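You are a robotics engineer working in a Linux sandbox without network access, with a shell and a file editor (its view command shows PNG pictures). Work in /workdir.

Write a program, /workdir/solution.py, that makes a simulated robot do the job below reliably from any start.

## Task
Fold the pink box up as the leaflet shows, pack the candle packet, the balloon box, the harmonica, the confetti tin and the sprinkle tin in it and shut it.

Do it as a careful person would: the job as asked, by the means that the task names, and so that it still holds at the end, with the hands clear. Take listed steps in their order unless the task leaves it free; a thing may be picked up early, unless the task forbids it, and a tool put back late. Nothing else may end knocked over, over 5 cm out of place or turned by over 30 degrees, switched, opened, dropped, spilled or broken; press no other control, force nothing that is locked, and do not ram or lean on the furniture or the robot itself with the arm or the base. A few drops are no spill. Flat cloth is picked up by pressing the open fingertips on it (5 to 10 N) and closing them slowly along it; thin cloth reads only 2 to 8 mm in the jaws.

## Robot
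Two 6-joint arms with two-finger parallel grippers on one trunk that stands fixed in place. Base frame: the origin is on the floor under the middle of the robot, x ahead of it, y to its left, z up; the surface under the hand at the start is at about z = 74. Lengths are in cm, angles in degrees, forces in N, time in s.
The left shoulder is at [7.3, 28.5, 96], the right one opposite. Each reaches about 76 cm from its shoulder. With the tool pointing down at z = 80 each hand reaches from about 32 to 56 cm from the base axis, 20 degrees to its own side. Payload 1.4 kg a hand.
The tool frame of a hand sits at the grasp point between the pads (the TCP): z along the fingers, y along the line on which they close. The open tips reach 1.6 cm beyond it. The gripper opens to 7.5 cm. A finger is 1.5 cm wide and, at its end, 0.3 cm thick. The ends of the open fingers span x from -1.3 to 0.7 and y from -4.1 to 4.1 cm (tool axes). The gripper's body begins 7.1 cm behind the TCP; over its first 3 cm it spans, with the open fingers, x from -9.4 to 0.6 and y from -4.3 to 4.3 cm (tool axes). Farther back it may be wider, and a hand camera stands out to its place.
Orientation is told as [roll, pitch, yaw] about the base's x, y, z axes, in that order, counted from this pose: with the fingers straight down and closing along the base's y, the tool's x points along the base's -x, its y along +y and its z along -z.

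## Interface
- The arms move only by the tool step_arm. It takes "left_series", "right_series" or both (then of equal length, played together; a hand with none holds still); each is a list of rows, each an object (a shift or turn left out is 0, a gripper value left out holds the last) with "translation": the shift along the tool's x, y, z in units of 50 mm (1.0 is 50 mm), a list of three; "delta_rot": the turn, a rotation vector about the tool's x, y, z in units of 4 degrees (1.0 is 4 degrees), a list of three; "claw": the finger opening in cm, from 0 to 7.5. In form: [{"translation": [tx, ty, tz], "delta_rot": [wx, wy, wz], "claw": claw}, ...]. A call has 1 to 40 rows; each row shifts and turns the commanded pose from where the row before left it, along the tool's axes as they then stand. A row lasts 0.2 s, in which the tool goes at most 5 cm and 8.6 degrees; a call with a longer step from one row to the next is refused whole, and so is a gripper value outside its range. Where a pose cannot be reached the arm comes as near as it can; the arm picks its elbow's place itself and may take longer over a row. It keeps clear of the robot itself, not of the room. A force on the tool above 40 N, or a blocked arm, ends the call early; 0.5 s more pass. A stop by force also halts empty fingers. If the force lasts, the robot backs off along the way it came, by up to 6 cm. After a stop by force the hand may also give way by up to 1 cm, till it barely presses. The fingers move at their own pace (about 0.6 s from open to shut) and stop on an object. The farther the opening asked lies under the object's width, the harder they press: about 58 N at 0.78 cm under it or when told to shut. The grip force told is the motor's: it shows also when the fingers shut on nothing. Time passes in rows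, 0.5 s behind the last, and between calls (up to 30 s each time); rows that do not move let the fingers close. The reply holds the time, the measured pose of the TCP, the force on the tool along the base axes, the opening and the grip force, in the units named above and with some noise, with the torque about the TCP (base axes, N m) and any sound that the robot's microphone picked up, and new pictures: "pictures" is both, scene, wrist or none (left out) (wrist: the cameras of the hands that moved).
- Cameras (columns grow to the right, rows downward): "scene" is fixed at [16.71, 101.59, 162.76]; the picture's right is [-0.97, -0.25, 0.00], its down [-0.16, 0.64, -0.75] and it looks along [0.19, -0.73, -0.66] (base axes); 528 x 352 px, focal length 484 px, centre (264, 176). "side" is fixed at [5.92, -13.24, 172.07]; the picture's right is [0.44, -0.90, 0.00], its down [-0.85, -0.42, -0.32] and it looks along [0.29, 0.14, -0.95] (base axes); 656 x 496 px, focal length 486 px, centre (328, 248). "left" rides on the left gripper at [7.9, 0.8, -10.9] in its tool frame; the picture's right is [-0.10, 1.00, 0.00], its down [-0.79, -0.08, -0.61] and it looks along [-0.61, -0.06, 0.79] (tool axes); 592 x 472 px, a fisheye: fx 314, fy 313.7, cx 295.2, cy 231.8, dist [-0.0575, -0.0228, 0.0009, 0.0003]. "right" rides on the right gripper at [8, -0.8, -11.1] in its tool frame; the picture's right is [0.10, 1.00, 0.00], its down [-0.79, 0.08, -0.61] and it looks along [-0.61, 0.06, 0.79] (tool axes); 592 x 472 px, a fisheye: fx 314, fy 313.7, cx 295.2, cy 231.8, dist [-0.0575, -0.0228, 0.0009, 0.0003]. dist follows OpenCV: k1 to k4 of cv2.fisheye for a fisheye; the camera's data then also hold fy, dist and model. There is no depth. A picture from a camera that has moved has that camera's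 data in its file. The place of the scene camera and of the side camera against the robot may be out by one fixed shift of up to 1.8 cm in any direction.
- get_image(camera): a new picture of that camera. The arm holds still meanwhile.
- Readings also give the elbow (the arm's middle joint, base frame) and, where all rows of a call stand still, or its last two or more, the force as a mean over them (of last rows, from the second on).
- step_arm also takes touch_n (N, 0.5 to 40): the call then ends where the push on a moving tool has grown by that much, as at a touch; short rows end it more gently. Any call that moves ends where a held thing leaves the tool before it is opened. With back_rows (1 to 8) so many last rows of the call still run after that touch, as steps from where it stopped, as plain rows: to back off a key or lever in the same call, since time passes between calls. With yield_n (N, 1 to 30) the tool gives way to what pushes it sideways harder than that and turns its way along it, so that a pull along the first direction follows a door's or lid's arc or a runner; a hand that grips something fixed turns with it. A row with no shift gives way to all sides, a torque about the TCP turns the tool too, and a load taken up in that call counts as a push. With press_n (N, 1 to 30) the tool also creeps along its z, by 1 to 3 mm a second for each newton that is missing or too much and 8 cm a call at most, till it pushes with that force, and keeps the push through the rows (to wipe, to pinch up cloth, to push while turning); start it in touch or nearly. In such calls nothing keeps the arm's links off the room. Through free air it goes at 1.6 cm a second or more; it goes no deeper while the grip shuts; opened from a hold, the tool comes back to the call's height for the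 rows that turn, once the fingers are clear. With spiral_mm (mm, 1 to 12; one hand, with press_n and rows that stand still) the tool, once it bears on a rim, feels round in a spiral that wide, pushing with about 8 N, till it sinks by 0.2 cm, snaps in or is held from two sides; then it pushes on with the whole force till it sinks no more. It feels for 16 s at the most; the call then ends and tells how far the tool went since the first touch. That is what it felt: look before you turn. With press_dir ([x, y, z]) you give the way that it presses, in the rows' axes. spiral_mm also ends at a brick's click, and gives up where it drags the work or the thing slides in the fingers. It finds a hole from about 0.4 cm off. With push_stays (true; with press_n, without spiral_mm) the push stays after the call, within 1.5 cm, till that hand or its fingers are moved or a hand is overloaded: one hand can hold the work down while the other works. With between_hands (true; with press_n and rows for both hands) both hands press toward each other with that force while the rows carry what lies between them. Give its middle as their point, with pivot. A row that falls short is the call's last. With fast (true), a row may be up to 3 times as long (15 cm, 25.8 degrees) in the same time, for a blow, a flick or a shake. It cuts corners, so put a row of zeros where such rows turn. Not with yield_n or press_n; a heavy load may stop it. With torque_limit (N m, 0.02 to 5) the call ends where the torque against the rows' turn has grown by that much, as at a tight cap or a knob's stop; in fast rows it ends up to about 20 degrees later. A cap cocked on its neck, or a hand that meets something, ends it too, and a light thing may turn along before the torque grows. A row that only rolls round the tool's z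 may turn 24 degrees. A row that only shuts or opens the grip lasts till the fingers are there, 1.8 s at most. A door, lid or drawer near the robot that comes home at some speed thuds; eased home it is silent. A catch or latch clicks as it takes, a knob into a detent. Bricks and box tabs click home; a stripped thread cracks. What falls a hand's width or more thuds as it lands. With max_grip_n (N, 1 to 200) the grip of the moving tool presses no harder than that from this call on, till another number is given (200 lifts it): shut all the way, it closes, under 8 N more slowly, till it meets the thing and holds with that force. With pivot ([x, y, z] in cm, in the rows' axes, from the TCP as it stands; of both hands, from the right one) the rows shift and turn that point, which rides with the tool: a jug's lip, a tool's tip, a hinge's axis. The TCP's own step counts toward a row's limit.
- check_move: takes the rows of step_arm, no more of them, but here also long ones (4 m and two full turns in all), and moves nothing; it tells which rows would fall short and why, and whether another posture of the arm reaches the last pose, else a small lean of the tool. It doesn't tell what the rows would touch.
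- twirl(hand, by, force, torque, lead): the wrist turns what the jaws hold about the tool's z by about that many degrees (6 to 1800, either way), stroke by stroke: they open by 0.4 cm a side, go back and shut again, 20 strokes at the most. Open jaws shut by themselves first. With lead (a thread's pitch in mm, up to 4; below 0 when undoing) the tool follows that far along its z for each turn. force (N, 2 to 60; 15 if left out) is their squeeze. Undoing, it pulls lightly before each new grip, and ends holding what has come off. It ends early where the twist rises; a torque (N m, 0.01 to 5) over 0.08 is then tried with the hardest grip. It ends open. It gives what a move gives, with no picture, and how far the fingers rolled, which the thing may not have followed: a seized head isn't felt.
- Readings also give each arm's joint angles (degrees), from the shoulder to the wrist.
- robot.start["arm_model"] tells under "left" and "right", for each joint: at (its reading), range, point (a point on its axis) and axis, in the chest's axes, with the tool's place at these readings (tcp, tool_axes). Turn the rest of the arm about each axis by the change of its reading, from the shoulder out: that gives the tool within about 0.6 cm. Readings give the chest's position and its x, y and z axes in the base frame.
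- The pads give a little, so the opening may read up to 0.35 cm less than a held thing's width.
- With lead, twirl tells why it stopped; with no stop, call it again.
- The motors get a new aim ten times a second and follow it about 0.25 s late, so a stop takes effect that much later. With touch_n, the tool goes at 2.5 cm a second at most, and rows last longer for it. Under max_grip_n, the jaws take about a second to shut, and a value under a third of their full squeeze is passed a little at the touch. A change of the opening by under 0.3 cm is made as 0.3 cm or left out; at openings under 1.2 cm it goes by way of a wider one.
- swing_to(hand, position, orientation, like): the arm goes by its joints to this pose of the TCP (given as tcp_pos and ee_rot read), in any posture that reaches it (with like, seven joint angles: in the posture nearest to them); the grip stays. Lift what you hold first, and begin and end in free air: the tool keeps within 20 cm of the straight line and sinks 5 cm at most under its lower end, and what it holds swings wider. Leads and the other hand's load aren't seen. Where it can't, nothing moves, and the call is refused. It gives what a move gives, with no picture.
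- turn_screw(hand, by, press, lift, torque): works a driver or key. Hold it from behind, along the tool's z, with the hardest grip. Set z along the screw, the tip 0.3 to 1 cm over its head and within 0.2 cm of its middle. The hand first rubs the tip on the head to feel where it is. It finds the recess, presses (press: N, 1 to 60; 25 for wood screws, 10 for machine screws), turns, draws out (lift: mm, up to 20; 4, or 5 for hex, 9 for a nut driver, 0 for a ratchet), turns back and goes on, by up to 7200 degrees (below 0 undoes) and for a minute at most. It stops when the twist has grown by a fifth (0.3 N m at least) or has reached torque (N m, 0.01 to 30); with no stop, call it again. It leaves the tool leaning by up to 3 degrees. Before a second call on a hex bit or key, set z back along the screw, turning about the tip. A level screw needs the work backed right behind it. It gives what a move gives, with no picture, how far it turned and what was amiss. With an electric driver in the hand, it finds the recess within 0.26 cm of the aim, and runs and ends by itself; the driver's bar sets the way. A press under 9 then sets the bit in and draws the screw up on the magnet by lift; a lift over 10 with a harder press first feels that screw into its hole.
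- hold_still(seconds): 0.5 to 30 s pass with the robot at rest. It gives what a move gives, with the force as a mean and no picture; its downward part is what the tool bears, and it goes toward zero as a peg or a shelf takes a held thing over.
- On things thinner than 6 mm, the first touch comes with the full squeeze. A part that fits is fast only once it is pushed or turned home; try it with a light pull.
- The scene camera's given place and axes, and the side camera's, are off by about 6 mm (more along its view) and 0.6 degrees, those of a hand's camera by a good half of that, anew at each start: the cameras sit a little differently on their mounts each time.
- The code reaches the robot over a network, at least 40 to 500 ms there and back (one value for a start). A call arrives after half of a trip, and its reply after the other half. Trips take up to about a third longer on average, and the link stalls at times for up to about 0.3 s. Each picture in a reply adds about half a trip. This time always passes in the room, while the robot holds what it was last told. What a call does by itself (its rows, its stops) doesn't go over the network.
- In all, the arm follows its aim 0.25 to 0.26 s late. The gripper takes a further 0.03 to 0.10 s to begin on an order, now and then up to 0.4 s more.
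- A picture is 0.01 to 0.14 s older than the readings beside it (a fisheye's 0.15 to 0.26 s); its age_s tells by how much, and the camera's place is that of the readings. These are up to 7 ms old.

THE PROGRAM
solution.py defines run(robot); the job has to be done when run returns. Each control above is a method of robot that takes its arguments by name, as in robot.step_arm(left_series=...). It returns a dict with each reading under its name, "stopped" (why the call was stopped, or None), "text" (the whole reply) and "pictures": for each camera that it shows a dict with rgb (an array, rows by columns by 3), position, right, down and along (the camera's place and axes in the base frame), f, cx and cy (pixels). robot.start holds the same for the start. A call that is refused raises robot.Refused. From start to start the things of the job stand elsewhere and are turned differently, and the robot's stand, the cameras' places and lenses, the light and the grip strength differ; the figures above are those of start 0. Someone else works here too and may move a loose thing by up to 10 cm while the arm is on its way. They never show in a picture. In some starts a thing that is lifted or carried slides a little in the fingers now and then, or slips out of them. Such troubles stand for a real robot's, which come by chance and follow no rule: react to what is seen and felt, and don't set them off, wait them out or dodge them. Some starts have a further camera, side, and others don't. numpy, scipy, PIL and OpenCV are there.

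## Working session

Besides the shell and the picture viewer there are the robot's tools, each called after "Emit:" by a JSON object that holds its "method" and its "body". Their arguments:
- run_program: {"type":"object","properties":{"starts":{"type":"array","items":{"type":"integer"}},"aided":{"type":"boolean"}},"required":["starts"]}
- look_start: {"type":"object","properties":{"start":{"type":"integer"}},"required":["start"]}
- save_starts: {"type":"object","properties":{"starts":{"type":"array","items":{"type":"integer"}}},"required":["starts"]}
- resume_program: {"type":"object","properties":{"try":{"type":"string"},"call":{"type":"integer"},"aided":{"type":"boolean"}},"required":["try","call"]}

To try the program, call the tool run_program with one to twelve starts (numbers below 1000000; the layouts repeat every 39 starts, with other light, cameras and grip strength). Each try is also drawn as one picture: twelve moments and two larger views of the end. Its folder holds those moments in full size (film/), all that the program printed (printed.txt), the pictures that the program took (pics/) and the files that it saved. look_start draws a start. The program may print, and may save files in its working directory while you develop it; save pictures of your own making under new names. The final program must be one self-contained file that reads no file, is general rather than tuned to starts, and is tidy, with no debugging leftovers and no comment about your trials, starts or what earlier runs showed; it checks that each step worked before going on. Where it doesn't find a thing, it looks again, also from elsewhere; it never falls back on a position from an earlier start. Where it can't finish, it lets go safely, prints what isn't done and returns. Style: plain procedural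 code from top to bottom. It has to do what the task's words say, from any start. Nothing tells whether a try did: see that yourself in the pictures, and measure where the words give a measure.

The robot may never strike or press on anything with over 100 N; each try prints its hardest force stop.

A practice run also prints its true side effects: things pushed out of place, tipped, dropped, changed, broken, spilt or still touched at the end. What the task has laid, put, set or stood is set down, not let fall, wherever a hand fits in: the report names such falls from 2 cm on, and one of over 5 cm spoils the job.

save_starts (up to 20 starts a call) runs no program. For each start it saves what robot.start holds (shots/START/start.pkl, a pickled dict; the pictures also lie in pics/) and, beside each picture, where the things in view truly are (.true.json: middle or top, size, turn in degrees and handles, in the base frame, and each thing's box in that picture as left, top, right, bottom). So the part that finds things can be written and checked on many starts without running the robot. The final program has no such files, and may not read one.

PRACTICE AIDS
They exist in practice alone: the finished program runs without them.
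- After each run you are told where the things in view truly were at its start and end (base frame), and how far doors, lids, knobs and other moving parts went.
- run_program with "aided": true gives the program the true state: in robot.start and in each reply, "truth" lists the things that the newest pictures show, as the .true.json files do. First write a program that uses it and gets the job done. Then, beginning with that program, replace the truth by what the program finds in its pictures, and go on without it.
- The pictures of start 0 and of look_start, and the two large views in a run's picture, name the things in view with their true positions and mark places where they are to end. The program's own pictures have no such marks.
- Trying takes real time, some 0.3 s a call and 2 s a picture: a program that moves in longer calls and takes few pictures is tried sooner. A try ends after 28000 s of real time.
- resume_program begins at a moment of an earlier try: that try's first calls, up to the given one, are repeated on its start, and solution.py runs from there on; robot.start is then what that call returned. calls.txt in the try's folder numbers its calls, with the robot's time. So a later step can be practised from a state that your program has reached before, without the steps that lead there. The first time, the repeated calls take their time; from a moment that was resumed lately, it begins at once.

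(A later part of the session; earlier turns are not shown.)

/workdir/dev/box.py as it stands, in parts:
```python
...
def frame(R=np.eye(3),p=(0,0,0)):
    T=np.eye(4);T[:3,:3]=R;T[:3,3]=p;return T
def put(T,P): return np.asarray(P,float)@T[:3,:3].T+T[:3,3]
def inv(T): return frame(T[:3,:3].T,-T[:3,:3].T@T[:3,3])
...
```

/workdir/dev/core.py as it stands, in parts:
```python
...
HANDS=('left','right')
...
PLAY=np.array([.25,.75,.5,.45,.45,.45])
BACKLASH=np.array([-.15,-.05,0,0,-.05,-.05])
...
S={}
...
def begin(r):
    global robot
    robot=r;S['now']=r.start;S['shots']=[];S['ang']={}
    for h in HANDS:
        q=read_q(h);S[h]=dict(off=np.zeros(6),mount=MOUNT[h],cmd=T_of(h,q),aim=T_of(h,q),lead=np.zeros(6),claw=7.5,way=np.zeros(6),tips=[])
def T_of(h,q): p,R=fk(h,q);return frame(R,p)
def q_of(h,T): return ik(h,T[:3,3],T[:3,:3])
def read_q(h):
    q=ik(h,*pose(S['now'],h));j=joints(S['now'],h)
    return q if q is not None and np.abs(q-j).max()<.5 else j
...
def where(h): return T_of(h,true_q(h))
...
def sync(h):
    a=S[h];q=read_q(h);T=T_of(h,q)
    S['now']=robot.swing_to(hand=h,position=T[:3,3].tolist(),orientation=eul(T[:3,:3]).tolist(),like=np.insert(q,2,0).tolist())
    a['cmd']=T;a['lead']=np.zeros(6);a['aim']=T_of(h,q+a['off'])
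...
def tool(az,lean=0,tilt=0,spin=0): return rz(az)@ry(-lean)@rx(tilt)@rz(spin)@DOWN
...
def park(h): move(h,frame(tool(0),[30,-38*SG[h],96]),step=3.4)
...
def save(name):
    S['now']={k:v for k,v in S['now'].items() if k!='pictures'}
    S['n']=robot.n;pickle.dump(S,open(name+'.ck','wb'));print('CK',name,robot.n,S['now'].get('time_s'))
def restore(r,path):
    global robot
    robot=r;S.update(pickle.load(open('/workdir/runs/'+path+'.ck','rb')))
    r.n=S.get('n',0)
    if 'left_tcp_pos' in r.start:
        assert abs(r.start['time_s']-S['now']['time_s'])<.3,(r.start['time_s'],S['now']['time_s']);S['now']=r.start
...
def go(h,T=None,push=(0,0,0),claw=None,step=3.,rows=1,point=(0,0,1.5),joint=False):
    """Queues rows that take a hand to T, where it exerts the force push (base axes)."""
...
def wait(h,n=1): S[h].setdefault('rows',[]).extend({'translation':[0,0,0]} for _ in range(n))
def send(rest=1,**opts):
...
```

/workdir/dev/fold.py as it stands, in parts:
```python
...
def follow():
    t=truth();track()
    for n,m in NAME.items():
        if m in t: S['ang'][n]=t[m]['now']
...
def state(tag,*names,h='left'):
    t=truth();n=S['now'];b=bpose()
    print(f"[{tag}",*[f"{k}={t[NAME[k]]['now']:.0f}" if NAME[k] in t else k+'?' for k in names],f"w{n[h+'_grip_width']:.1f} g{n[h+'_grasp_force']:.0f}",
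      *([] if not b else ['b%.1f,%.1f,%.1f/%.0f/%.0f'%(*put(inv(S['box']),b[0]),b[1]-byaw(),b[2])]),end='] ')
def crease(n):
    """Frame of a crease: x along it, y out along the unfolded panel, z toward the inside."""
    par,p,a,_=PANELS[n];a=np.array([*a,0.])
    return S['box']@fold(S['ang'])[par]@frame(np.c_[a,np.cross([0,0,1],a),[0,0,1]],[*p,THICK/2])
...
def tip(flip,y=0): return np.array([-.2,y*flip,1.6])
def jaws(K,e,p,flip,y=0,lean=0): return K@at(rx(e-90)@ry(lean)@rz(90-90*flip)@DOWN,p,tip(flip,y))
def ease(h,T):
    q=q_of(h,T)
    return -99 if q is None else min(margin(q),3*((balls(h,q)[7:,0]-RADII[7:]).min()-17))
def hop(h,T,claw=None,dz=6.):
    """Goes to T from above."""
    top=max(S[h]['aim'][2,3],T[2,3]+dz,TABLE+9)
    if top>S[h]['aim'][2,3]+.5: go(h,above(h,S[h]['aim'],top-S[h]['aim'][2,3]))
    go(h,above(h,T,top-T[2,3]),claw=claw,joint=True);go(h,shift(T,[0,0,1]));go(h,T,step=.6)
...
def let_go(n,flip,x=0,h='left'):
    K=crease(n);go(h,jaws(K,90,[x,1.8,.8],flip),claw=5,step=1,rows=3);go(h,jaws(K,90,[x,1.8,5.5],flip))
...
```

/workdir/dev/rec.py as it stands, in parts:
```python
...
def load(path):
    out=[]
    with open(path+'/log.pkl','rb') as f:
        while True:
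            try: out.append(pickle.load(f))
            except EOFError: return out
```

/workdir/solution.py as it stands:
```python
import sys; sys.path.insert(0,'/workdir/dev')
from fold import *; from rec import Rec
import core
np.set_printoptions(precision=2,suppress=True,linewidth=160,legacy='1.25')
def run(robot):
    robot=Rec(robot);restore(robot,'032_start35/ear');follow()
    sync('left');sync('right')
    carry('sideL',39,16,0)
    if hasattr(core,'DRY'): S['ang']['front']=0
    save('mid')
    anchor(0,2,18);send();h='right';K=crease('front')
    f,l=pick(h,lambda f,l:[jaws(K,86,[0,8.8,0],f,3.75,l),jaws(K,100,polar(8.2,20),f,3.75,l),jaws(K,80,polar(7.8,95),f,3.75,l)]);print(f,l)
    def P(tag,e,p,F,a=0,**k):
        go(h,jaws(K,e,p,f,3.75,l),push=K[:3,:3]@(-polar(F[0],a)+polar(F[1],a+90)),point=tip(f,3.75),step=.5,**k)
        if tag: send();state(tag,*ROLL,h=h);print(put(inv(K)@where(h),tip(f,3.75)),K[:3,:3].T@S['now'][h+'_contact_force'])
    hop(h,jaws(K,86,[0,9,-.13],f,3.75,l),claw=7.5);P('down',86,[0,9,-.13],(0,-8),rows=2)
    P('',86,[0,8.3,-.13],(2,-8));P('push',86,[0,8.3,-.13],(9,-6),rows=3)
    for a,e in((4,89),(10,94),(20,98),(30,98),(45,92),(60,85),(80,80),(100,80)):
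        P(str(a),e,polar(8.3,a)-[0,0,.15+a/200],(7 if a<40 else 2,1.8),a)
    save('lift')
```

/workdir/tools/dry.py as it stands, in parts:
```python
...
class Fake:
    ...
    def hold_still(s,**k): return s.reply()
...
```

Emit:
{"method": "resume_program", "body": {"try": "032_start35", "call": 149, "aided": true}}

```text
start 35: the program ran to its end; ended at 392 s after 15 calls; force stops 1, the hardest at 40 N; side effects: bd box is still touched; bd box right back ear is still touched; picture: runs/039_start35/film.png
truly, at the start (base frame, cm): pink box middle [40.7, 4.7, 74.1], turned 14.0 degrees; candle packet middle [32.0, -19.2, 74.8], turned -130.0 degrees; pink box inside top [40.6, 4.9, 74.3], turned 14.0 degrees; balloon box middle [42.7, -21.8, 74.9], turned 4.0 degrees; harmonica middle [38.5, -31.6, 74.8], turned -1.0 degrees; confetti tin middle [59.4, -16.5, 74.8], turned 159.0 degrees; sprinkle tin middle [50.8, -19.1, 74.9], turned -72.0 degrees; pink box left side middle [29.4, 1.9, 74.1], turned to 0.0 degrees (shut 90.0, open 0.0); pink box left back ear middle [27.4, 10.2, 74.1], turned to 0.0 degrees (shut 90.0, open 0.0); pink box left front ear middle [31.6, -6.6, 74.1], turned to 0.0 degrees (shut 90.0, open 0.0); pink box back wall middle [38.6, 13.1, 74.1], turned to -0.0 degrees (shut 90.0, open 0.0); pink box front wall middle [42.8, -3.7, 74.1], turned to -0.0 degrees (shut 90.0, open 0.0); pink box left lid wing middle [26.2, 18.6, 74.1], turned to 0.0 degrees (shut 90.0, open 0.0); pink box wall top middle [43.3, -5.9, 74.1], turned to -0.0 degrees (shut 90.0, open 0.0); pink box inner wall middle [43.9, -8.1, 74.1], turned to 0.0 degrees (shut 90.0, open 0.0); pink box lid middle [36.6, 20.9, 74.1], turned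 to -0.0 degrees (shut 90.0, open 0.0)
truly, at the end (base frame, cm): pink box middle [37.7, 22.1, 74.1], turned 19.0 degrees; candle packet middle [32.0, -19.2, 74.8], turned -130.0 degrees; pink box inside top [37.6, 22.3, 74.3], turned 19.0 degrees; balloon box middle [42.7, -21.8, 74.9], turned 4.0 degrees; harmonica middle [38.5, -31.6, 74.8], turned -1.0 degrees; confetti tin middle [59.4, -16.5, 74.8], turned 159.0 degrees; sprinkle tin middle [50.8, -19.1, 74.9], turned -72.0 degrees; pink box back wall middle [34.9, 30.3, 74.2], turned to 0.0 degrees (shut 90.0, open 0.0); pink box left back ear middle [26.8, 26.1, 76.9], turned to 66.2 degrees (shut 90.0, open 0.0); pink box left side middle [27.5, 18.7, 75.8], turned to 56.4 degrees (shut 90.0, open 0.0); pink box left front ear middle [31.6, 12.1, 76.9], turned to 59.8 degrees (shut 90.0, open 0.0); pink box right back ear middle [44.0, 32.5, 76.7], turned to 50.6 degrees (shut 90.0, open 0.0); pink box front wall middle [40.5, 14.0, 74.2], turned to 0.1 degrees (shut 90.0, open 0.0); pink box right side middle [47.9, 25.6, 75.8], turned to 56.2 degrees (shut 90.0, open 0.0); pink box wall top middle [41.2, 11.8, 74.2], turned to -0.2 degrees (shut 90.0, open 0.0); pink box lid middle [32.3, 38.0, 74.2], turned to -0.0 degrees (shut 90.0, open 0.0)
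truly, parts that move: pink box left side turns from 90 (shut) to 0 (open) degrees: 0 at the start, 0 to 58.9 on the way, 56.4 at the end; pink box left back ear turns from 90 (shut) to 0 (open) degrees: 0 at the start, 0 to 66.4 on the way, 66.2 at the end; pink box left front ear turns from 90 (shut) to 0 (open) degrees: 0 at the start, 0 to 60.2 on the way, 59.8 at the end; pink box back wall turns from 90 (shut) to 0 (open) degrees: -0 at the start, -0 to -0 on the way, 0 at the end; pink box front wall turns from 90 (shut) to 0 (open) degrees: -0 at the start, -0 to 11.7 on the way, 0.1 at the end; pink box left lid wing turns from 90 (shut) to 0 (open) degrees: 0 at the start, 0 to 0.1 on the way, 0.1 at the end; pink box wall top turns from 90 (shut) to 0 (open) degrees: -0 at the start, -0.2 to 8.6 on the way, -0.2 at the end; pink box inner wall turns from 90 (shut) to 0 (open) degrees: 0 at the start, 0 to 7.4 on the way, 0.1 at the end
STOP stopped in row 30 (left hand): the force on the tool passed its limit at 40 []
[rest sideL=56 w5.1 g0 b-1.0,6.5,0.2/20/0] 
CK mid 153 360.9
-1 30
[down front=0 top=-0 inner=0 sideL=56 sideR? fearL=60 fearR=50 w7.5 g0 b0.4,0.3,0.1/1/0] [0.19 8.9  0.13] [-0.38 -0.19 11.8 ]
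[push front=0 top=-0 inner=0 sideL=56 sideR? fearL=60 fearR=50 w7.5 g0 b0.4,0.3,0.1/1/0] [0.3  7.66 0.32] [0.09 8.82 3.8 ]
[4 front=6 top=3 inner=2 sideL=56 sideR? fearL=60 fearR=50 w7.5 g0 b0.4,0.3,0.1/1/0] [0.19 7.67 1.62] [2.24 6.74 0.  ]
[10 front=4 top=3 inner=2 sideL=56 sideR? fearL=60 fearR=50 w7.5 g0 b0.4,0.3,0.1/1/0] [0.21 7.62 1.48] [1.96 9.04 0.8 ]
[20 front=8 top=5 inner=4 sideL=56 sideR? fearL=60 fearR=50 w7.5 g0 b0.4,0.3,0.1/1/0] [0.2  7.45 2.33] [0.85 7.31 0.1 ]
[30 front=12 top=9 inner=7 sideL=56 sideR? fearL=60 fearR=50 w7.5 g0 b0.4,0.3,0.1/1/0] [0.22 7.12 3.26] [-0.82  7.34  0.9 ]
[45 front=0 top=-0 inner=0 sideL=56 sideR? fearL=60 fearR=50 w7.5 g0 b0.4,0.3,0.1/1/0] [0.16 4.33 5.22] [-1.39 -1.01 -1.1 ]
[60 front=0 top=-0 inner=0 sideL=56 sideR=56 fearL=60 fearR? w7.5 g0 b0.4,0.3,0.1/1/0] [0.34 2.35 6.23] [-1.49 -0.98  0.  ]
[80 front=0 top=-0 inner=0 sideL=56 sideR=56 fearL=60 fearR? w7.5 g0 b0.4,0.3,0.1/1/0] [0.59 0.16 7.1 ] [ 0.89  1.71 -0.4 ]
[100 front=0 top=-0 inner? sideL=56 sideR=56 fearL=60 fearR? w7.5 g0 b0.4,0.3,0.1/1/0] [ 0.93 -2.05  6.51] [1.71 2.91 0.4 ]
CK lift 164 392.2
```

View /workdir/start0/pics/000_scene.png

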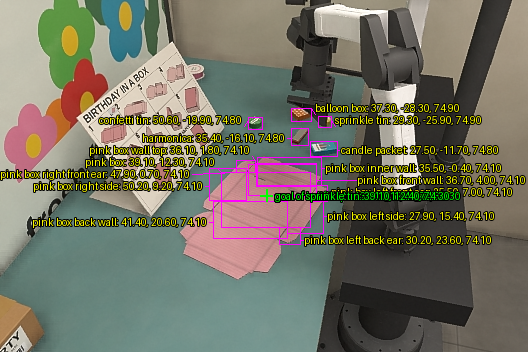

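```bash
cd /workdir && cat dev/rec.py dev/kin.py tools/dry.py tools/lag.py; tail -17 runs/039_start35/calls.txt | cut -c1-200; ls runs/039_start35 runs/039_start35/pics | head -40
```

```text
import pickle, time
class Rec:
    """Records all calls into log.pkl in the run folder."""
    def __init__(s, robot):
        s.r=robot; s.start=robot.start; s.Refused=robot.Refused; s.f=open('log.pkl','wb'); s.n=0
        s.note('start',None,robot.start)
    def note(s,name,args,rep):
        pickle.dump((name,args,rep),s.f); s.f.flush()
    def __getattr__(s,name):
        fn=getattr(s.r,name)
        def call(**k):
            rep=fn(**k); s.n+=1; s.note(name,k,rep); return rep
        return call
def load(path):
    out=[]
    with open(path+'/log.pkl','rb') as f:
        while True:
            try: out.append(pickle.load(f))
            except EOFError: return out
import numpy as np
from scipy.spatial.transform import Rotation as Ro
DOWN=np.diag([-1.,1.,-1.])
T0=np.array([[0,0,1.],[0,1,0],[-1,0,0]])
SG={'left':-1,'right':1}
LIM=np.array([[-148,173],[-88,118],[2,175],[-88,88],[2,178],[-118,118.]])
def rx(a): a=np.radians(a);c,s=np.cos(a),np.sin(a);return np.array([[1,0,0],[0,c,-s],[0,s,c]])
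def ry(a): a=np.radians(a);c,s=np.cos(a),np.sin(a);return np.array([[c,0,s],[0,1,0],[-s,0,c]])
def rz(a): a=np.radians(a);c,s=np.cos(a),np.sin(a);return np.array([[c,-s,0],[s,c,0],[0,0,1]])
def rot(e): return rz(e[2])@ry(e[1])@rx(e[0])@DOWN
def eul(R): return Ro.from_matrix(R@DOWN).as_euler('xyz',degrees=True)
def chain(h,q):
    g=SG[h];A=rz(g*q[0]);o=np.array([6.,-30.*g,96.])
    p2=o+A@[2,0,0];B=A@ry(q[1]);p3=p2+B@[0,0,26.4];C=B@ry(q[2]-90);p4=p3+C@[24.5,0,6.]
    D=C@ry(q[3]);p5=p4+D@[7.4,0,0];E=D@rz(-g*(q[4]-90));F=E@rx(g*q[5])
    pts=np.array([o,p2,p3,p4,p5,p5]);ax=np.array([[0,0,g],A[:,1],A[:,1],A[:,1],-g*D[:,2],g*E[:,0]])
    return p5+F@[16.63,0,-4.4],F@T0,pts,ax
def fk(h,q): return chain(h,q)[:2]
def jac(h,q):
    p,R,pts,ax=chain(h,q)
    return np.vstack([np.cross(ax,p-pts).T,ax.T])
def ik(h,p,R):
    g=SG[h];F=R@T0.T;W=np.asarray(p)-F@[16.63,0,-4.4]-[6.,-30.*g,96.]
    yaw=np.degrees(np.arctan2(W[1],W[0]));G=rz(-yaw)@F
    a5=np.degrees(np.arcsin(np.clip(G[1,0],-1,1)));ph=np.degrees(np.arctan2(-G[2,0],G[0,0]))
    if ph<-100: ph+=360
    X=(ry(ph)@rz(a5)).T@G;a6=np.degrees(np.arctan2(X[2,1],X[1,1]))
    u=np.hypot(W[0],W[1])-2-7.4*np.cos(np.radians(ph));v=W[2]+7.4*np.sin(np.radians(ph))
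    L1,L2=26.4,np.hypot(24.5,6);c=(u*u+v*v-L1*L1-L2*L2)/(2*L1*L2)
    if abs(c)>1: return None
    e=np.arccos(c);q2=np.degrees(np.arctan2(u,v)-np.arctan2(L2*np.sin(e),L1+L2*np.cos(e)))
    q3=np.degrees(e+np.arctan2(6,24.5))
    return np.array([g*yaw,q2,q3,ph-q2-q3+90,90-g*a5,g*a6])
def margin(q): return -99 if q is None else float(np.min(np.minimum(q-LIM[:,0],LIM[:,1]-q)))
def pose(r,h): return np.array(r[h+'_tcp_pos'],float),rot(r[h+'_ee_rot'])
def joints(r,h): return np.delete(np.array(r[h+'_joint angles'],float),2)
"""Kinematics-only dry run of solution.py from a checkpoint."""
import sys,os,runpy;sys.path.insert(0,'/workdir/dev')
os.chdir('/workdir/tmp')
import core,numpy as np
from core import *
class Fake:
    Refused=RuntimeError
    start={}
    def reply(s):
        r=dict(S['now']);r['stopped']=None
        for h in HANDS:
            T=S[h]['cmd'];r[h+'_tcp_pos']=T[:3,3];r[h+'_ee_rot']=eul(T[:3,:3]);r[h+'_joint angles']=np.insert(q_of(h,T),2,0);r[h+'_grip_width']=S[h]['claw']
        B=[balls(h,q_of(h,S[h]['aim'])) for h in HANDS];c=clearance(*B)
        if c<0: print('  !! arms',round(c,1))
        for h,b in zip(HANDS,B):
            if (b[:-2,2]-RADII[:-2]).min()<TABLE+.5: print('  !! table',h)
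            if (b[7:,0]-RADII[7:]).min()<17: print('  !! body',h)
        return r
    def step_arm(s,**k):
        for n,rows in k.items():
            if n.endswith('series'):
                for r in rows: assert np.linalg.norm(r['translation'])<1 and np.linalg.norm(r.get('delta_rot',0))<2.14,r
        return s.reply()
    def hold_still(s,**k): return s.reply()
    def swing_to(s,**k): return s.reply()
    def get_image(s,camera): return {'pictures':{camera:None}}
core.DRY=True
runpy.run_path('/workdir/solution.py')['run'](Fake())
"""Commanded pose against the measured one, per call (needs the checkpoint the run began from)."""
import sys,pickle;sys.path.insert(0,'/workdir/dev')
from core import *;from rec import load
np.set_printoptions(precision=1,suppress=True,linewidth=160)
run,ck,h=sys.argv[1:4];C=pickle.load(open('/workdir/runs/'+ck+'.ck','rb'))[h]['cmd']
for i,(name,k,rep) in enumerate(load('/workdir/runs/'+run)):
    if name!='step_arm': continue
    rows=k.get(h+'_series',[])
    if rep['stopped']: rows=rows[:int(rep['stopped'].split('row ')[1].split()[0])]
    for r in rows: C=C@frame(turn(np.array(r.get('delta_rot',[0,0,0]))*4),np.array(r['translation'])*5)
    p,R=pose(rep,h);print(i,np.array(gap(C,frame(R,p))),q_of(h,C)-joints(rep,h),joints(rep,h),rep[h+'_contact_force'],bool(rep['stopped']))
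148 346.9 s step_arm
149 349.1 s step_arm
150 350.0 s swing_to
151 350.9 s swing_to
152 357.4 s step_arm
153 360.9 s step_arm
154 369.2 s step_arm
155 377.4 s step_arm
156 379.2 s step_arm
157 380.5 s step_arm
158 381.7 s step_arm
159 383.1 s step_arm
160 384.5 s step_arm
161 386.4 s step_arm
162 388.2 s step_arm
163 390.2 s step_arm
164 392.2 s step_arm
runs/039_start35:
calls.txt
film
film.png
lift.ck
log.pkl
mid.ck
pics
printed.txt
solution.py

runs/039_start35/pics:
195_left.json
195_left.png
199_left.json
199_left.png
```

```bash
cd /workdir && python - <<'E'
import sys;sys.path.insert(0,'dev')
from rec import load
import numpy as np
for i,(n,k,r) in enumerate(load('runs/039_start35')[:6]):
    print(i,n,{a:(len(b) if isinstance(b,list) else b) for a,b in (k or {}).items()},r['left_tcp_pos'],r['left_ee_rot'],r['left_contact_force'],r['left_grip_width'],r['left_joint angles'],r.get('stopped'))
print(load('runs/039_start35')[4][2]['text'][:1500])
E
```

```text
0 start {} [32.03, 20.4, 83.13] [-4.6, 0.4, 20.1] [0.9, 0.4, -0.1] 5.98 [12.8, 16.5, 0.0, 121.7, 39.7, 85.9, 33.0] None
1 swing_to {'hand': 'left', 'position': 3, 'orientation': 3, 'like': 7} [32.05, 20.42, 83.11] [-4.7, 0.5, 20.2] [0.2, 0.3, -0.1] 5.98 [12.7, 16.5, 0.0, 121.7, 39.6, 85.8, 33.0] None
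2 swing_to {'hand': 'right', 'position': 3, 'orientation': 3, 'like': 7} [32.05, 20.43, 83.11] [-4.7, 0.5, 20.2] [0.4, 0.3, 0.5] 5.98 [12.7, 16.5, 0.0, 121.7, 39.6, 85.8, 33.0] None
3 step_arm {'left_series': 34} [27.28, 27.78, 76.48] [0.4, 0.6, -78.9] [0.7, -1.1, -0.1] 1.92 [17.0, 15.5, 0.0, 144.6, 19.8, 90.7, -61.9] stopped in row 30 (left hand): the force on the tool passed its limit at 40 N (the readings are from after the stop); the commanded pose is now the measured one
4 step_arm {'left_series': 14, 'pictures': 'wrist'} [27.24, 16.17, 81.24] [0.4, 0.5, -86.0] [0.6, -0.1, -0.9] 5.06 [40.6, 15.2, 0.0, 128.6, 36.2, 90.7, -45.4] None
5 step_arm {'left_series': 38} [36.21, 25.2, 75.36] [-39.2, 2.8, 22.4] [1.3, 0.7, 20.5] 0.0 [-12.5, 37.2, 0.0, 125.6, 11.9, 51.0, 12.8] None
time_s: 360.9
left_tcp_pos: [27.24, 16.17, 81.24]
left_ee_rot: [0.4, 0.5, -86.0]
left_contact_force: [0.6, -0.1, -0.9]
left_moment: [0.01, -0.04, 0.01]
left_grip_width: 5.06
left_grasp_force: 0.2
left_joint angles: [40.6, 15.2, 0.0, 128.6, 36.2, 90.7, -45.4]
left_elbow: [12.8, 24.19, 121.48]
right_tcp_pos: [30.99, -38.07, 96.59]
right_ee_rot: [-0.3, -3.3, 2.4]
right_contact_force: [0.1, 0.9, 0.6]
right_moment: [0.0, 0.05, -0.05]
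right_grip_width: 7.49
right_grasp_force: 0.2
right_joint angles: [-15.4, 4.1, 0.0, 103.1, 69.6, 89.3, -17.8]
right_elbow: [9.71, -31.01, 122.31]
left joints allow a turn about the tool's z of: [70.0, -170.0]
chest position: [-0.01, 0.0, 95.99]
chest axes: [[1.0, 0.0, 0.0], [0.0, 1.0, 0.0], [0.0, 0.0, 1.0]]
stops so far: 4, the hardest at 40 N
```

View /workdir/runs/039_start35/film.png

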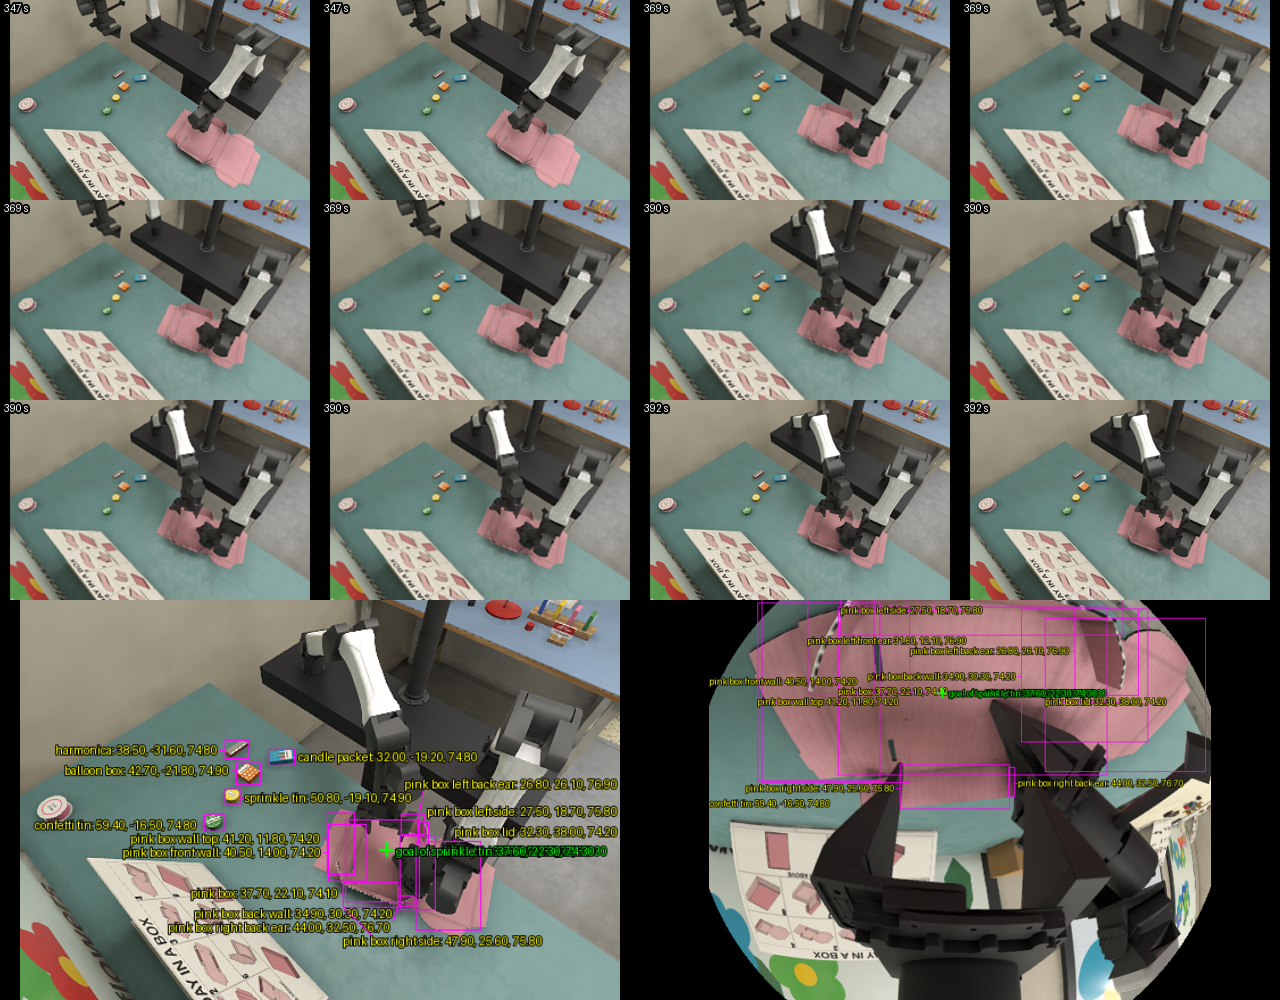

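```bash
cd /workdir
cat > solution.py <<'E'
import sys; sys.path.insert(0,'/workdir/dev')
from fold import *; from rec import Rec
import core
np.set_printoptions(precision=2,suppress=True,linewidth=160,legacy='1.25')
def run(robot):
    robot=Rec(robot);restore(robot,'032_start35/ear');follow()
    h='left';n='sideL';K=crease(n);x=0
    flip=max((1,-1),key=lambda f:min(ease(h,jaws(K,e,[x,0,0],f)) for e in(80,112)))
    def st(t): send();state(t,n,'fearL','bearL');print(put(inv(K)@where(h),tip(flip)),S['now'][h+'_contact_force'])
    hop(h,jaws(K,90,[x,2.3,.6],flip),claw=5.6);send(pictures='wrist');st0=0
    for y,c in((1.8,4.6),(1.3,3.6),(.8,2.6),(.4,1.6)):
        go(h,jaws(K,90,[x,y,.6],flip),claw=c,step=.4);st(c)
    go(h,jaws(K,90,[x,0,.6],flip),claw=0);wait(h,2);st('shut')
    for i in range(4): robot.hold_still(seconds=30)
    let_go(n,flip);st('rest')
    save('creep')
E
python tools/dry.py | grep -E '!!|Error|line'
```

```text
(no output)
```

Emit:
{"method": "resume_program", "body": {"try": "032_start35", "call": 149, "aided": true}}

```text
start 35: the program ran to its end; ended at 486 s after 11 calls; force stops 0; side effects: none; picture: runs/040_start35/film.png
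truly, at the start (base frame, cm): pink box middle [40.7, 4.7, 74.1], turned 14.0 degrees; candle packet middle [32.0, -19.2, 74.8], turned -130.0 degrees; pink box inside top [40.6, 4.9, 74.3], turned 14.0 degrees; balloon box middle [42.7, -21.8, 74.9], turned 4.0 degrees; harmonica middle [38.5, -31.6, 74.8], turned -1.0 degrees; confetti tin middle [59.4, -16.5, 74.8], turned 159.0 degrees; sprinkle tin middle [50.8, -19.1, 74.9], turned -72.0 degrees; pink box left side middle [29.4, 1.9, 74.1], turned to 0.0 degrees (shut 90.0, open 0.0); pink box left back ear middle [27.4, 10.2, 74.1], turned to 0.0 degrees (shut 90.0, open 0.0); pink box left front ear middle [31.6, -6.6, 74.1], turned to 0.0 degrees (shut 90.0, open 0.0); pink box back wall middle [38.6, 13.1, 74.1], turned to -0.0 degrees (shut 90.0, open 0.0); pink box front wall middle [42.8, -3.7, 74.1], turned to -0.0 degrees (shut 90.0, open 0.0); pink box left lid wing middle [26.2, 18.6, 74.1], turned to 0.0 degrees (shut 90.0, open 0.0); pink box wall top middle [43.3, -5.9, 74.1], turned to -0.0 degrees (shut 90.0, open 0.0); pink box inner wall middle [43.9, -8.1, 74.1], turned to 0.0 degrees (shut 90.0, open 0.0); pink box lid middle [36.6, 20.9, 74.1], turned to -0.0 degrees (shut 90.0, open 0.0)
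truly, at the end (base frame, cm): pink box middle [39.3, 28.8, 74.2], turned 7.0 degrees; candle packet middle [32.0, -19.2, 74.8], turned -130.0 degrees; pink box inside top [39.3, 29.0, 74.3], turned 7.0 degrees; balloon box middle [42.7, -21.8, 74.9], turned 4.0 degrees; harmonica middle [38.5, -31.6, 74.8], turned -1.0 degrees; confetti tin middle [59.4, -16.5, 74.8], turned 159.0 degrees; sprinkle tin middle [50.8, -19.1, 74.9], turned -72.0 degrees; pink box left side middle [28.7, 27.5, 75.8], turned to 56.4 degrees (shut 90.0, open 0.0); pink box left back ear middle [29.5, 34.9, 76.9], turned to 66.3 degrees (shut 90.0, open 0.0); pink box left front ear middle [31.4, 20.2, 76.9], turned to 60.1 degrees (shut 90.0, open 0.0); pink box back wall middle [38.3, 37.4, 74.2], turned to -0.0 degrees (shut 90.0, open 0.0); pink box front wall middle [40.4, 20.3, 74.2], turned to 0.3 degrees (shut 90.0, open 0.0); pink box wall top middle [40.7, 18.0, 74.2], turned to -0.0 degrees (shut 90.0, open 0.0); pink box left lid wing middle [26.7, 44.3, 74.2], turned to 0.1 degrees (shut 90.0, open 0.0); pink box inner wall middle [41.0, 15.8, 74.2], turned to -0.0 degrees (shut 90.0, open 0.0); pink box lid middle [37.2, 45.4, 74.2], turned to 0.0 degrees (shut 90.0, open 0.0)
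truly, parts that move: pink box left side turns from 90 (shut) to 0 (open) degrees: 0 at the start, 0 to 88.3 on the way, 56.4 at the end; pink box left back ear turns from 90 (shut) to 0 (open) degrees: 0 at the start, 0 to 66.4 on the way, 66.3 at the end; pink box left front ear turns from 90 (shut) to 0 (open) degrees: 0 at the start, 0 to 60.2 on the way, 60.1 at the end; pink box back wall turns from 90 (shut) to 0 (open) degrees: -0 at the start, -0 to -0 on the way, -0 at the end; pink box front wall turns from 90 (shut) to 0 (open) degrees: -0 at the start, -0 to 0.6 on the way, 0.3 at the end; pink box left lid wing turns from 90 (shut) to 0 (open) degrees: 0 at the start, 0 to 0.1 on the way, 0.1 at the end; pink box wall top turns from 90 (shut) to 0 (open) degrees: -0 at the start, -0 to -0 on the way, -0 at the end; pink box inner wall turns from 90 (shut) to 0 (open) degrees: 0 at the start, 0 to 0 on the way, -0 at the end
[4.6 sideL=56 fearL=60 bearL=66 w4.6 g0 b0.3,0.4,0.2/1/0] [0.19 2.17 0.5 ] [-0.6, 0.4, -0.3]
[3.6 sideL=55 fearL=60 bearL=66 w3.6 g0 b0.3,0.4,0.2/1/0] [0.22 1.47 0.57] [-0.5, -0.8, 0.4]
[2.6 sideL=55 fearL=60 bearL=66 w2.6 g0 b0.3,0.4,0.2/1/0] [0.21 0.96 0.5 ] [-2.4, -1.3, 0.6]
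[1.6 sideL=61 fearL=60 bearL=66 w1.6 g0 b1.5,0.4,0.2/2/0] [ 0.13 -0.05  0.72] [-0.4, 0.0, -0.2]
[shut sideL=88 fearL=60 bearL=66 w0.2 g53 b1.2,0.3,0.2/1/0] [ 0.09 -0.73  0.89] [-1.3, 0.2, 3.0]
[rest sideL=56 fearL=60 bearL=66 w5.0 g0 b1.3,0.4,0.2/1/0] [0.13 1.7  5.62] [1.2, -0.5, -1.1]
CK creep 160 486.2
```

```bash
cd /workdir
cat > solution.py <<'E'
import sys; sys.path.insert(0,'/workdir/dev')
from fold import *; from rec import Rec
import core
np.set_printoptions(precision=2,suppress=True,linewidth=160,legacy='1.25')
def run(robot):
    begin(robot);rng=np.random.default_rng(1);data=[]
    core.PLAY[:]=1e-6;core.BACKLASH[:]=0
    for h in HANDS: sync(h)
    park('right')
    for h in HANDS:
        for r,lean,tilt,z in((22,0,0,86),(32,0,25,86),(45,0,0,86),(50,30,-20,86),(40,45,0,86)):
            T=frame(tool(0,lean,tilt),[6+r,-30*SG[h]+4*SG[h],z]);go(h,T,joint=True);send();q=q_of(h,T)
            for k in range(8):
                d=rng.choice([-1,1],6) if k%2==0 else -d
                go(h,T_of(h,q+d*rng.uniform(1.5,3)),joint=True,step=[.4,1.9][k//4]);send(rest=[1,4][k//2%2])
                data.append((h,q_of(h,S[h]['cmd']),read_q(h),S[h]['way'].copy(),k,S['now'][h+'_contact_force']))
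        park(h)
    pickle.dump(data,open('fr.pkl','wb'))
E
```

```text
(no output)
```

Emit:
{"method": "run_program", "body": {"starts": [3,7], "aided": true}}

```text
start 3: the program ran to its end; ended at 244 s after 95 calls; force stops 0; side effects: none; picture: runs/041_start3/film.png
truly, at the start (base frame, cm): pink box middle [45.5, 26.0, 74.1], turned 29.0 degrees; candle packet middle [57.8, 2.0, 74.8], turned -92.0 degrees; pink box inside top [45.5, 26.1, 74.3], turned 29.0 degrees; balloon box middle [44.9, -6.3, 74.9], turned -101.0 degrees; harmonica middle [33.3, -5.0, 74.8], turned 139.0 degrees; confetti tin middle [25.6, 21.7, 74.8], turned -16.0 degrees; sprinkle tin middle [25.3, 3.3, 74.9], turned -106.0 degrees; pink box left back ear middle [31.3, 27.8, 74.1], turned to 0.0 degrees (shut 90.0, open 0.0); pink box left side middle [35.4, 20.3, 74.1], turned to 0.0 degrees (shut 90.0, open 0.0); pink box left lid wing middle [28.0, 35.7, 74.1], turned to 0.0 degrees (shut 90.0, open 0.0); pink box back wall middle [41.3, 33.5, 74.1], turned to -0.0 degrees (shut 90.0, open 0.0); pink box left front ear middle [39.7, 12.7, 74.1], turned to 0.0 degrees (shut 90.0, open 0.0); pink box lid middle [37.4, 40.6, 74.1], turned to -0.0 degrees (shut 90.0, open 0.0); pink box front wall middle [49.7, 18.4, 74.1], turned to -0.0 degrees (shut 90.0, open 0.0); pink box wall top middle [50.8, 16.4, 74.1], turned to -0.0 degrees (shut 90.0, open 0.0); pink box lid flap middle [33.7, 47.3, 74.1], turned to 0.0 degrees (shut 90.0, open 0.0)
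truly, at the end (base frame, cm): pink box middle [45.5, 26.0, 74.1], turned 29.0 degrees; candle packet middle [57.8, 2.0, 74.8], turned -92.0 degrees; pink box inside top [45.5, 26.1, 74.3], turned 29.0 degrees; balloon box middle [44.9, -6.3, 74.9], turned -101.0 degrees; harmonica middle [33.3, -5.0, 74.8], turned 139.0 degrees; confetti tin middle [25.6, 21.7, 74.8], turned -16.0 degrees; sprinkle tin middle [25.3, 3.3, 74.9], turned -106.0 degrees; pink box left lid wing middle [28.0, 35.7, 74.1], turned to 0.0 degrees (shut 90.0, open 0.0); pink box lid middle [37.4, 40.6, 74.1], turned to -0.0 degrees (shut 90.0, open 0.0); pink box lid flap middle [33.7, 47.3, 74.1], turned to 0.0 degrees (shut 90.0, open 0.0); pink box left back ear middle [31.3, 27.8, 74.1], turned to 0.0 degrees (shut 90.0, open 0.0); pink box back wall middle [41.3, 33.5, 74.1], turned to -0.0 degrees (shut 90.0, open 0.0); pink box right lid wing middle [46.6, 46.0, 74.1], turned to 0.0 degrees (shut 90.0, open 0.0); pink box left side middle [35.4, 20.3, 74.1], turned to 0.0 degrees (shut 90.0, open 0.0); pink box right back ear middle [51.5, 39.1, 74.1], turned to 0.0 degrees (shut 90.0, open 0.0); pink box right side middle [55.7, 31.6, 74.1], turned to 0.0 degrees (shut 90.0, open 0.0)
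truly, parts that move: pink box left back ear turns from 90 (shut) to 0 (open) degrees: 0 at the start, 0 to 0 on the way, 0 at the end; pink box left side turns from 90 (shut) to 0 (open) degrees: 0 at the start, 0 to 0 on the way, 0 at the end; pink box left lid wing turns from 90 (shut) to 0 (open) degrees: 0 at the start, 0 to 0 on the way, 0 at the end; pink box back wall turns from 90 (shut) to 0 (open) degrees: -0 at the start, -0 to -0 on the way, -0 at the end; pink box left front ear turns from 90 (shut) to 0 (open) degrees: 0 at the start, 0 to 0 on the way, 0 at the end; pink box lid turns from 90 (shut) to 0 (open) degrees: -0 at the start, -0 to -0 on the way, -0 at the end; pink box front wall turns from 90 (shut) to 0 (open) degrees: -0 at the start, -0 to -0 on the way, -0 at the end; pink box wall top turns from 90 (shut) to 0 (open) degrees: -0 at the start, -0 to -0 on the way, -0 at the end

start 7: the program ran to its end; ended at 253 s after 95 calls; force stops 0; side effects: none; picture: runs/041_start7/film.png
truly, at the start (base frame, cm): pink box middle [39.3, 15.7, 74.1], turned -24.0 degrees; candle packet middle [34.8, -29.4, 74.8], turned 33.0 degrees; pink box inside top [39.4, 15.9, 74.3], turned -24.0 degrees; balloon box middle [39.1, -12.7, 74.9], turned 108.0 degrees; harmonica middle [48.5, -6.8, 74.8], turned -166.0 degrees; confetti tin middle [55.4, -14.1, 74.8], turned 170.0 degrees; sprinkle tin middle [46.5, -14.7, 74.9], turned -32.0 degrees; pink box left front ear middle [25.2, 12.5, 74.1], turned to 0.0 degrees (shut 90.0, open 0.0); pink box wall top middle [34.9, 5.8, 74.1], turned to -0.0 degrees (shut 90.0, open 0.0); pink box front wall middle [35.8, 7.9, 74.1], turned to -0.0 degrees (shut 90.0, open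 0.0); pink box inner wall middle [33.9, 3.7, 74.1], turned to 0.0 degrees (shut 90.0, open 0.0); pink box left side middle [28.8, 20.5, 74.1], turned to 0.0 degrees (shut 90.0, open 0.0); pink box left back ear middle [32.3, 28.3, 74.1], turned to 0.0 degrees (shut 90.0, open 0.0); pink box right front ear middle [46.3, 3.0, 74.1], turned to 0.0 degrees (shut 90.0, open 0.0); pink box back wall middle [42.9, 23.6, 74.1], turned to -0.0 degrees (shut 90.0, open 0.0); pink box right side middle [49.9, 11.0, 74.1], turned to 0.0 degrees (shut 90.0, open 0.0)
truly, at the end (base frame, cm): pink box middle [39.3, 15.7, 74.1], turned -24.0 degrees; candle packet middle [34.8, -29.4, 74.8], turned 33.0 degrees; pink box inside top [39.4, 15.9, 74.3], turned -24.0 degrees; balloon box middle [39.1, -12.7, 74.9], turned 108.0 degrees; harmonica middle [48.5, -6.8, 74.8], turned -166.0 degrees; confetti tin middle [55.4, -14.1, 74.8], turned 170.0 degrees; sprinkle tin middle [46.5, -14.7, 74.9], turned -32.0 degrees; pink box left lid wing middle [36.6, 35.6, 74.1], turned to 0.0 degrees (shut 90.0, open 0.0); pink box left back ear middle [32.3, 28.3, 74.1], turned to 0.0 degrees (shut 90.0, open 0.0); pink box left side middle [28.8, 20.5, 74.1], turned to 0.0 degrees (shut 90.0, open 0.0); pink box lid middle [46.2, 31.0, 74.1], turned to -0.0 degrees (shut 90.0, open 0.0); pink box back wall middle [42.9, 23.6, 74.1], turned to -0.0 degrees (shut 90.0, open 0.0); pink box lid flap middle [49.4, 38.0, 74.1], turned to 0.0 degrees (shut 90.0, open 0.0); pink box left front ear middle [25.2, 12.5, 74.1], turned to 0.0 degrees (shut 90.0, open 0.0); pink box right lid wing middle [56.0, 26.8, 74.1], turned to 0.0 degrees (shut 90.0, open 0.0); pink box right back ear middle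 [53.4, 18.8, 74.1], turned to 0.0 degrees (shut 90.0, open 0.0)
truly, parts that move: pink box left front ear turns from 90 (shut) to 0 (open) degrees: 0 at the start, 0 to 0 on the way, 0 at the end; pink box wall top turns from 90 (shut) to 0 (open) degrees: -0 at the start, -0 to -0 on the way, -0 at the end; pink box front wall turns from 90 (shut) to 0 (open) degrees: -0 at the start, -0 to -0 on the way, -0 at the end; pink box inner wall turns from 90 (shut) to 0 (open) degrees: 0 at the start, 0 to 0 on the way, 0 at the end; pink box left side turns from 90 (shut) to 0 (open) degrees: 0 at the start, 0 to 0 on the way, 0 at the end; pink box left back ear turns from 90 (shut) to 0 (open) degrees: 0 at the start, 0 to 0 on the way, 0 at the end; pink box right front ear turns from 90 (shut) to 0 (open) degrees: 0 at the start, 0 to 0 on the way, 0 at the end; pink box back wall turns from 90 (shut) to 0 (open) degrees: -0 at the start, -0 to -0 on the way, -0 at the end
```

```bash
cd /workdir && python - <<'E'
import pickle,numpy as np,sys
sys.path.insert(0,'dev')
np.set_printoptions(precision=2,suppress=True,linewidth=170)
for s in(3,7):
    D=pickle.load(open(f'runs/041_start{s}/fr.pkl','rb'))
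    for b in range(0,80,8):
        d=D[b:b+8];e=np.array([x[1]-x[2] for x in d]);w=np.array([x[3] for x in d])
        up=np.array([e[w[:,j]>0,j].mean() for j in range(6)]);dn=np.array([e[w[:,j]<0,j].mean() for j in range(6)])
        res=e-np.where(w>0,up,dn)
        print(s,d[0][0][0],d[0][1][1:4].round(),'D',(up-dn)/2,'bias',(up+dn)/2,'sd',res.std(0))
D=pickle.load(open(f'runs/041_start3/fr.pkl','rb'))
for x in D[:16]: print(x[4],(x[1]-x[2])*x[3],x[3][1:3],x[5])
E
```

```text
3 l [  9. 130.  50.] D [0.2  0.41 0.51 0.31 0.44 0.46] bias [ 0.02  0.01 -0.21 -0.03 -0.09  0.12] sd [0.13 0.26 0.16 0.17 0.23 0.18]
3 l [35. 93. 57.] D [0.22 0.82 0.69 0.25 0.39 0.38] bias [ 0.01  0.03 -0.14 -0.08  0.08  0.01] sd [0.17 0.11 0.17 0.16 0.4  0.14]
3 l [60. 48. 78.] D [0.2  0.65 0.62 0.22 0.46 0.28] bias [-0.05 -0.01 -0.02 -0.15  0.15 -0.05] sd [0.16 0.24 0.55 0.38 0.11 0.22]
3 l [36. 87. 25.] D [0.21 0.86 0.61 0.43 0.49 0.36] bias [-0.01 -0.03 -0.28 -0.08  0.02 -0.02] sd [0.05 0.13 0.29 0.13 0.08 0.06]
3 l [ 12. 130.  -9.] D [0.27 0.37 0.43 0.44 0.29 0.38] bias [-0.01  0.12 -0.18  0.08  0.06 -0.01] sd [0.12 0.21 0.27 0.33 0.27 0.1 ]
3 r [  8. 125.  45.] D [0.24 0.47 0.36 0.49 0.32 0.41] bias [-0.02 -0.14 -0.08 -0.01 -0.07 -0.06] sd [0.14 0.11 0.07 0.13 0.2  0.12]
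3 r [ 29. 100.  55.] D [0.29 0.48 0.36 0.4  0.37 0.35] bias [ 0.   -0.07 -0.17  0.07 -0.2  -0.07] sd [0.16 0.6  0.18 0.16 0.15 0.19]
3 r [56. 44. 74.] D [0.3  0.82 0.22 0.34 0.31 0.46] bias [ 0.02 -0.42  0.47 -0.38  0.01 -0.01] sd [0.05 0.21 0.52 0.38 0.07 0.12]
3 r [39. 81. 37.] D [0.22 0.78 0.34 0.39 0.45 0.34] bias [-0.02 -0.16  0.   -0.14  0.26  0.14] sd [0.08 0.37 0.26 0.27 0.14 0.12]
3 r [ 13. 135. -10.] D [0.29 0.6  0.42 0.39 0.32 0.47] bias [ 0.04 -0.08 -0.06  0.08  0.07  0.14] sd [0.06 0.12 0.13 0.23 0.16 0.11]
7 l [  9. 130.  50.] D [0.27 0.45 0.49 0.34 0.41 0.47] bias [-0.1   0.01 -0.05 -0.14 -0.14 -0.08] sd [0.18 0.3  0.2  0.36 0.25 0.13]
7 l [35. 93. 57.] D [0.3  0.75 0.47 0.34 0.35 0.37] bias [ 0.08 -0.11  0.08 -0.12  0.06  0.  ] sd [0.14 0.12 0.21 0.29 0.33 0.3 ]
7 l [60. 48. 78.] D [0.25 0.74 0.51 0.25 0.48 0.32] bias [-0.04 -0.02 -0.18  0.04  0.15 -0.09] sd [0.2  0.21 0.35 0.42 0.11 0.19]
7 l [36. 87. 25.] D [0.25 0.96 0.51 0.35 0.55 0.35] bias [ 0.08 -0.1  -0.15 -0.11  0.12  0.01] sd [0.11 0.25 0.38 0.24 0.14 0.09]
7 l [ 12. 130.  -9.] D [0.36 0.41 0.39 0.51 0.33 0.45] bias [-0.08  0.1  -0.15 -0.15  0.1  -0.21] sd [0.09 0.29 0.21 0.3  0.19 0.12]
7 r [  8. 125.  45.] D [0.26 0.46 0.38 0.49 0.43 0.47] bias [-0.05 -0.18 -0.02 -0.01 -0.09 -0.03] sd [0.16 0.19 0.15 0.14 0.19 0.14]
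7 r [ 29. 100.  55.] D [0.24 0.36 0.29 0.31 0.36 0.29] bias [ 0.08 -0.15 -0.03 -0.   -0.15  0.03] sd [0.13 0.35 0.24 0.21 0.16 0.27]
7 r [56. 44. 74.] D [0.26 0.69 0.21 0.52 0.37 0.34] bias [-0.   -0.24  0.52 -0.2   0.13  0.06] sd [0.06 0.27 0.48 0.17 0.09 0.06]
7 r [39. 81. 37.] D [0.23 0.81 0.41 0.4  0.47 0.35] bias [-0.   -0.13  0.07 -0.14  0.2   0.12] sd [0.06 0.46 0.26 0.33 0.12 0.13]
7 r [ 13. 135. -10.] D [0.29 0.71 0.45 0.5  0.37 0.42] bias [ 0.05 -0.13  0.07 -0.09  0.22  0.15] sd [0.1  0.08 0.06 0.16 0.12 0.12]
0 [0.31 0.32 0.45 0.41 0.58 0.55] [1. 1.] [0.3, 0.0, 1.1]
1 [0.19 0.33 0.74 0.24 0.43 0.42] [-1. -1.] [-0.4, 0.6, -0.1]
2 [0.23 0.55 0.49 0.22 0.59 0.42] [-1. -1.] [-0.3, -0.1, 0.2]
3 [-0.01  0.55  0.41  0.39  0.59  0.7 ] [1. 1.] [-0.5, -0.6, 1.1]
4 [0.23 0.59 0.28 0.1  0.44 0.3 ] [1. 1.] [-1.2, -0.3, 0.8]
5 [0.26 0.35 0.68 0.39 0.42 0.37] [-1. -1.] [0.7, 0.1, 0.0]
6 [ 0.02 -0.15  0.07  0.08 -0.21  0.08] [1. 1.] [0.2, -0.4, 0.0]
7 [0.42 0.79 0.97 0.62 0.52 0.82] [ 1. -1.] [-1.2, 0.4, 0.0]
0 [0.31 0.82 0.78 0.21 0.61 0.31] [ 1. -1.] [-1.7, 0.0, -0.1]
1 [0.53 0.62 0.42 0.3  0.91 0.47] [-1.  1.] [1.6, -0.5, -0.5]
2 [0.25 0.78 0.65 0.27 0.15 0.35] [ 1. -1.] [-0.4, 0.2, 0.4]
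3 [0.01 0.86 0.52 0.53 0.74 0.2 ] [-1.  1.] [1.2, 0.3, 1.0]
4 [ 0.37  1.07  1.19 -0.12 -0.15  0.33] [ 1. -1.] [-1.4, 0.8, -0.6]
5 [0.15 0.82 0.74 0.12 0.65 0.63] [-1.  1.] [0.8, -0.5, 0.6]
6 [ 0.06  0.74  0.7   0.33 -0.28  0.52] [ 1. -1.] [-1.6, 1.2, 0.1]
7 [0.02 0.85 0.53 0.37 0.32 0.23] [-1.  1.] [0.7, -0.3, 0.0]
```

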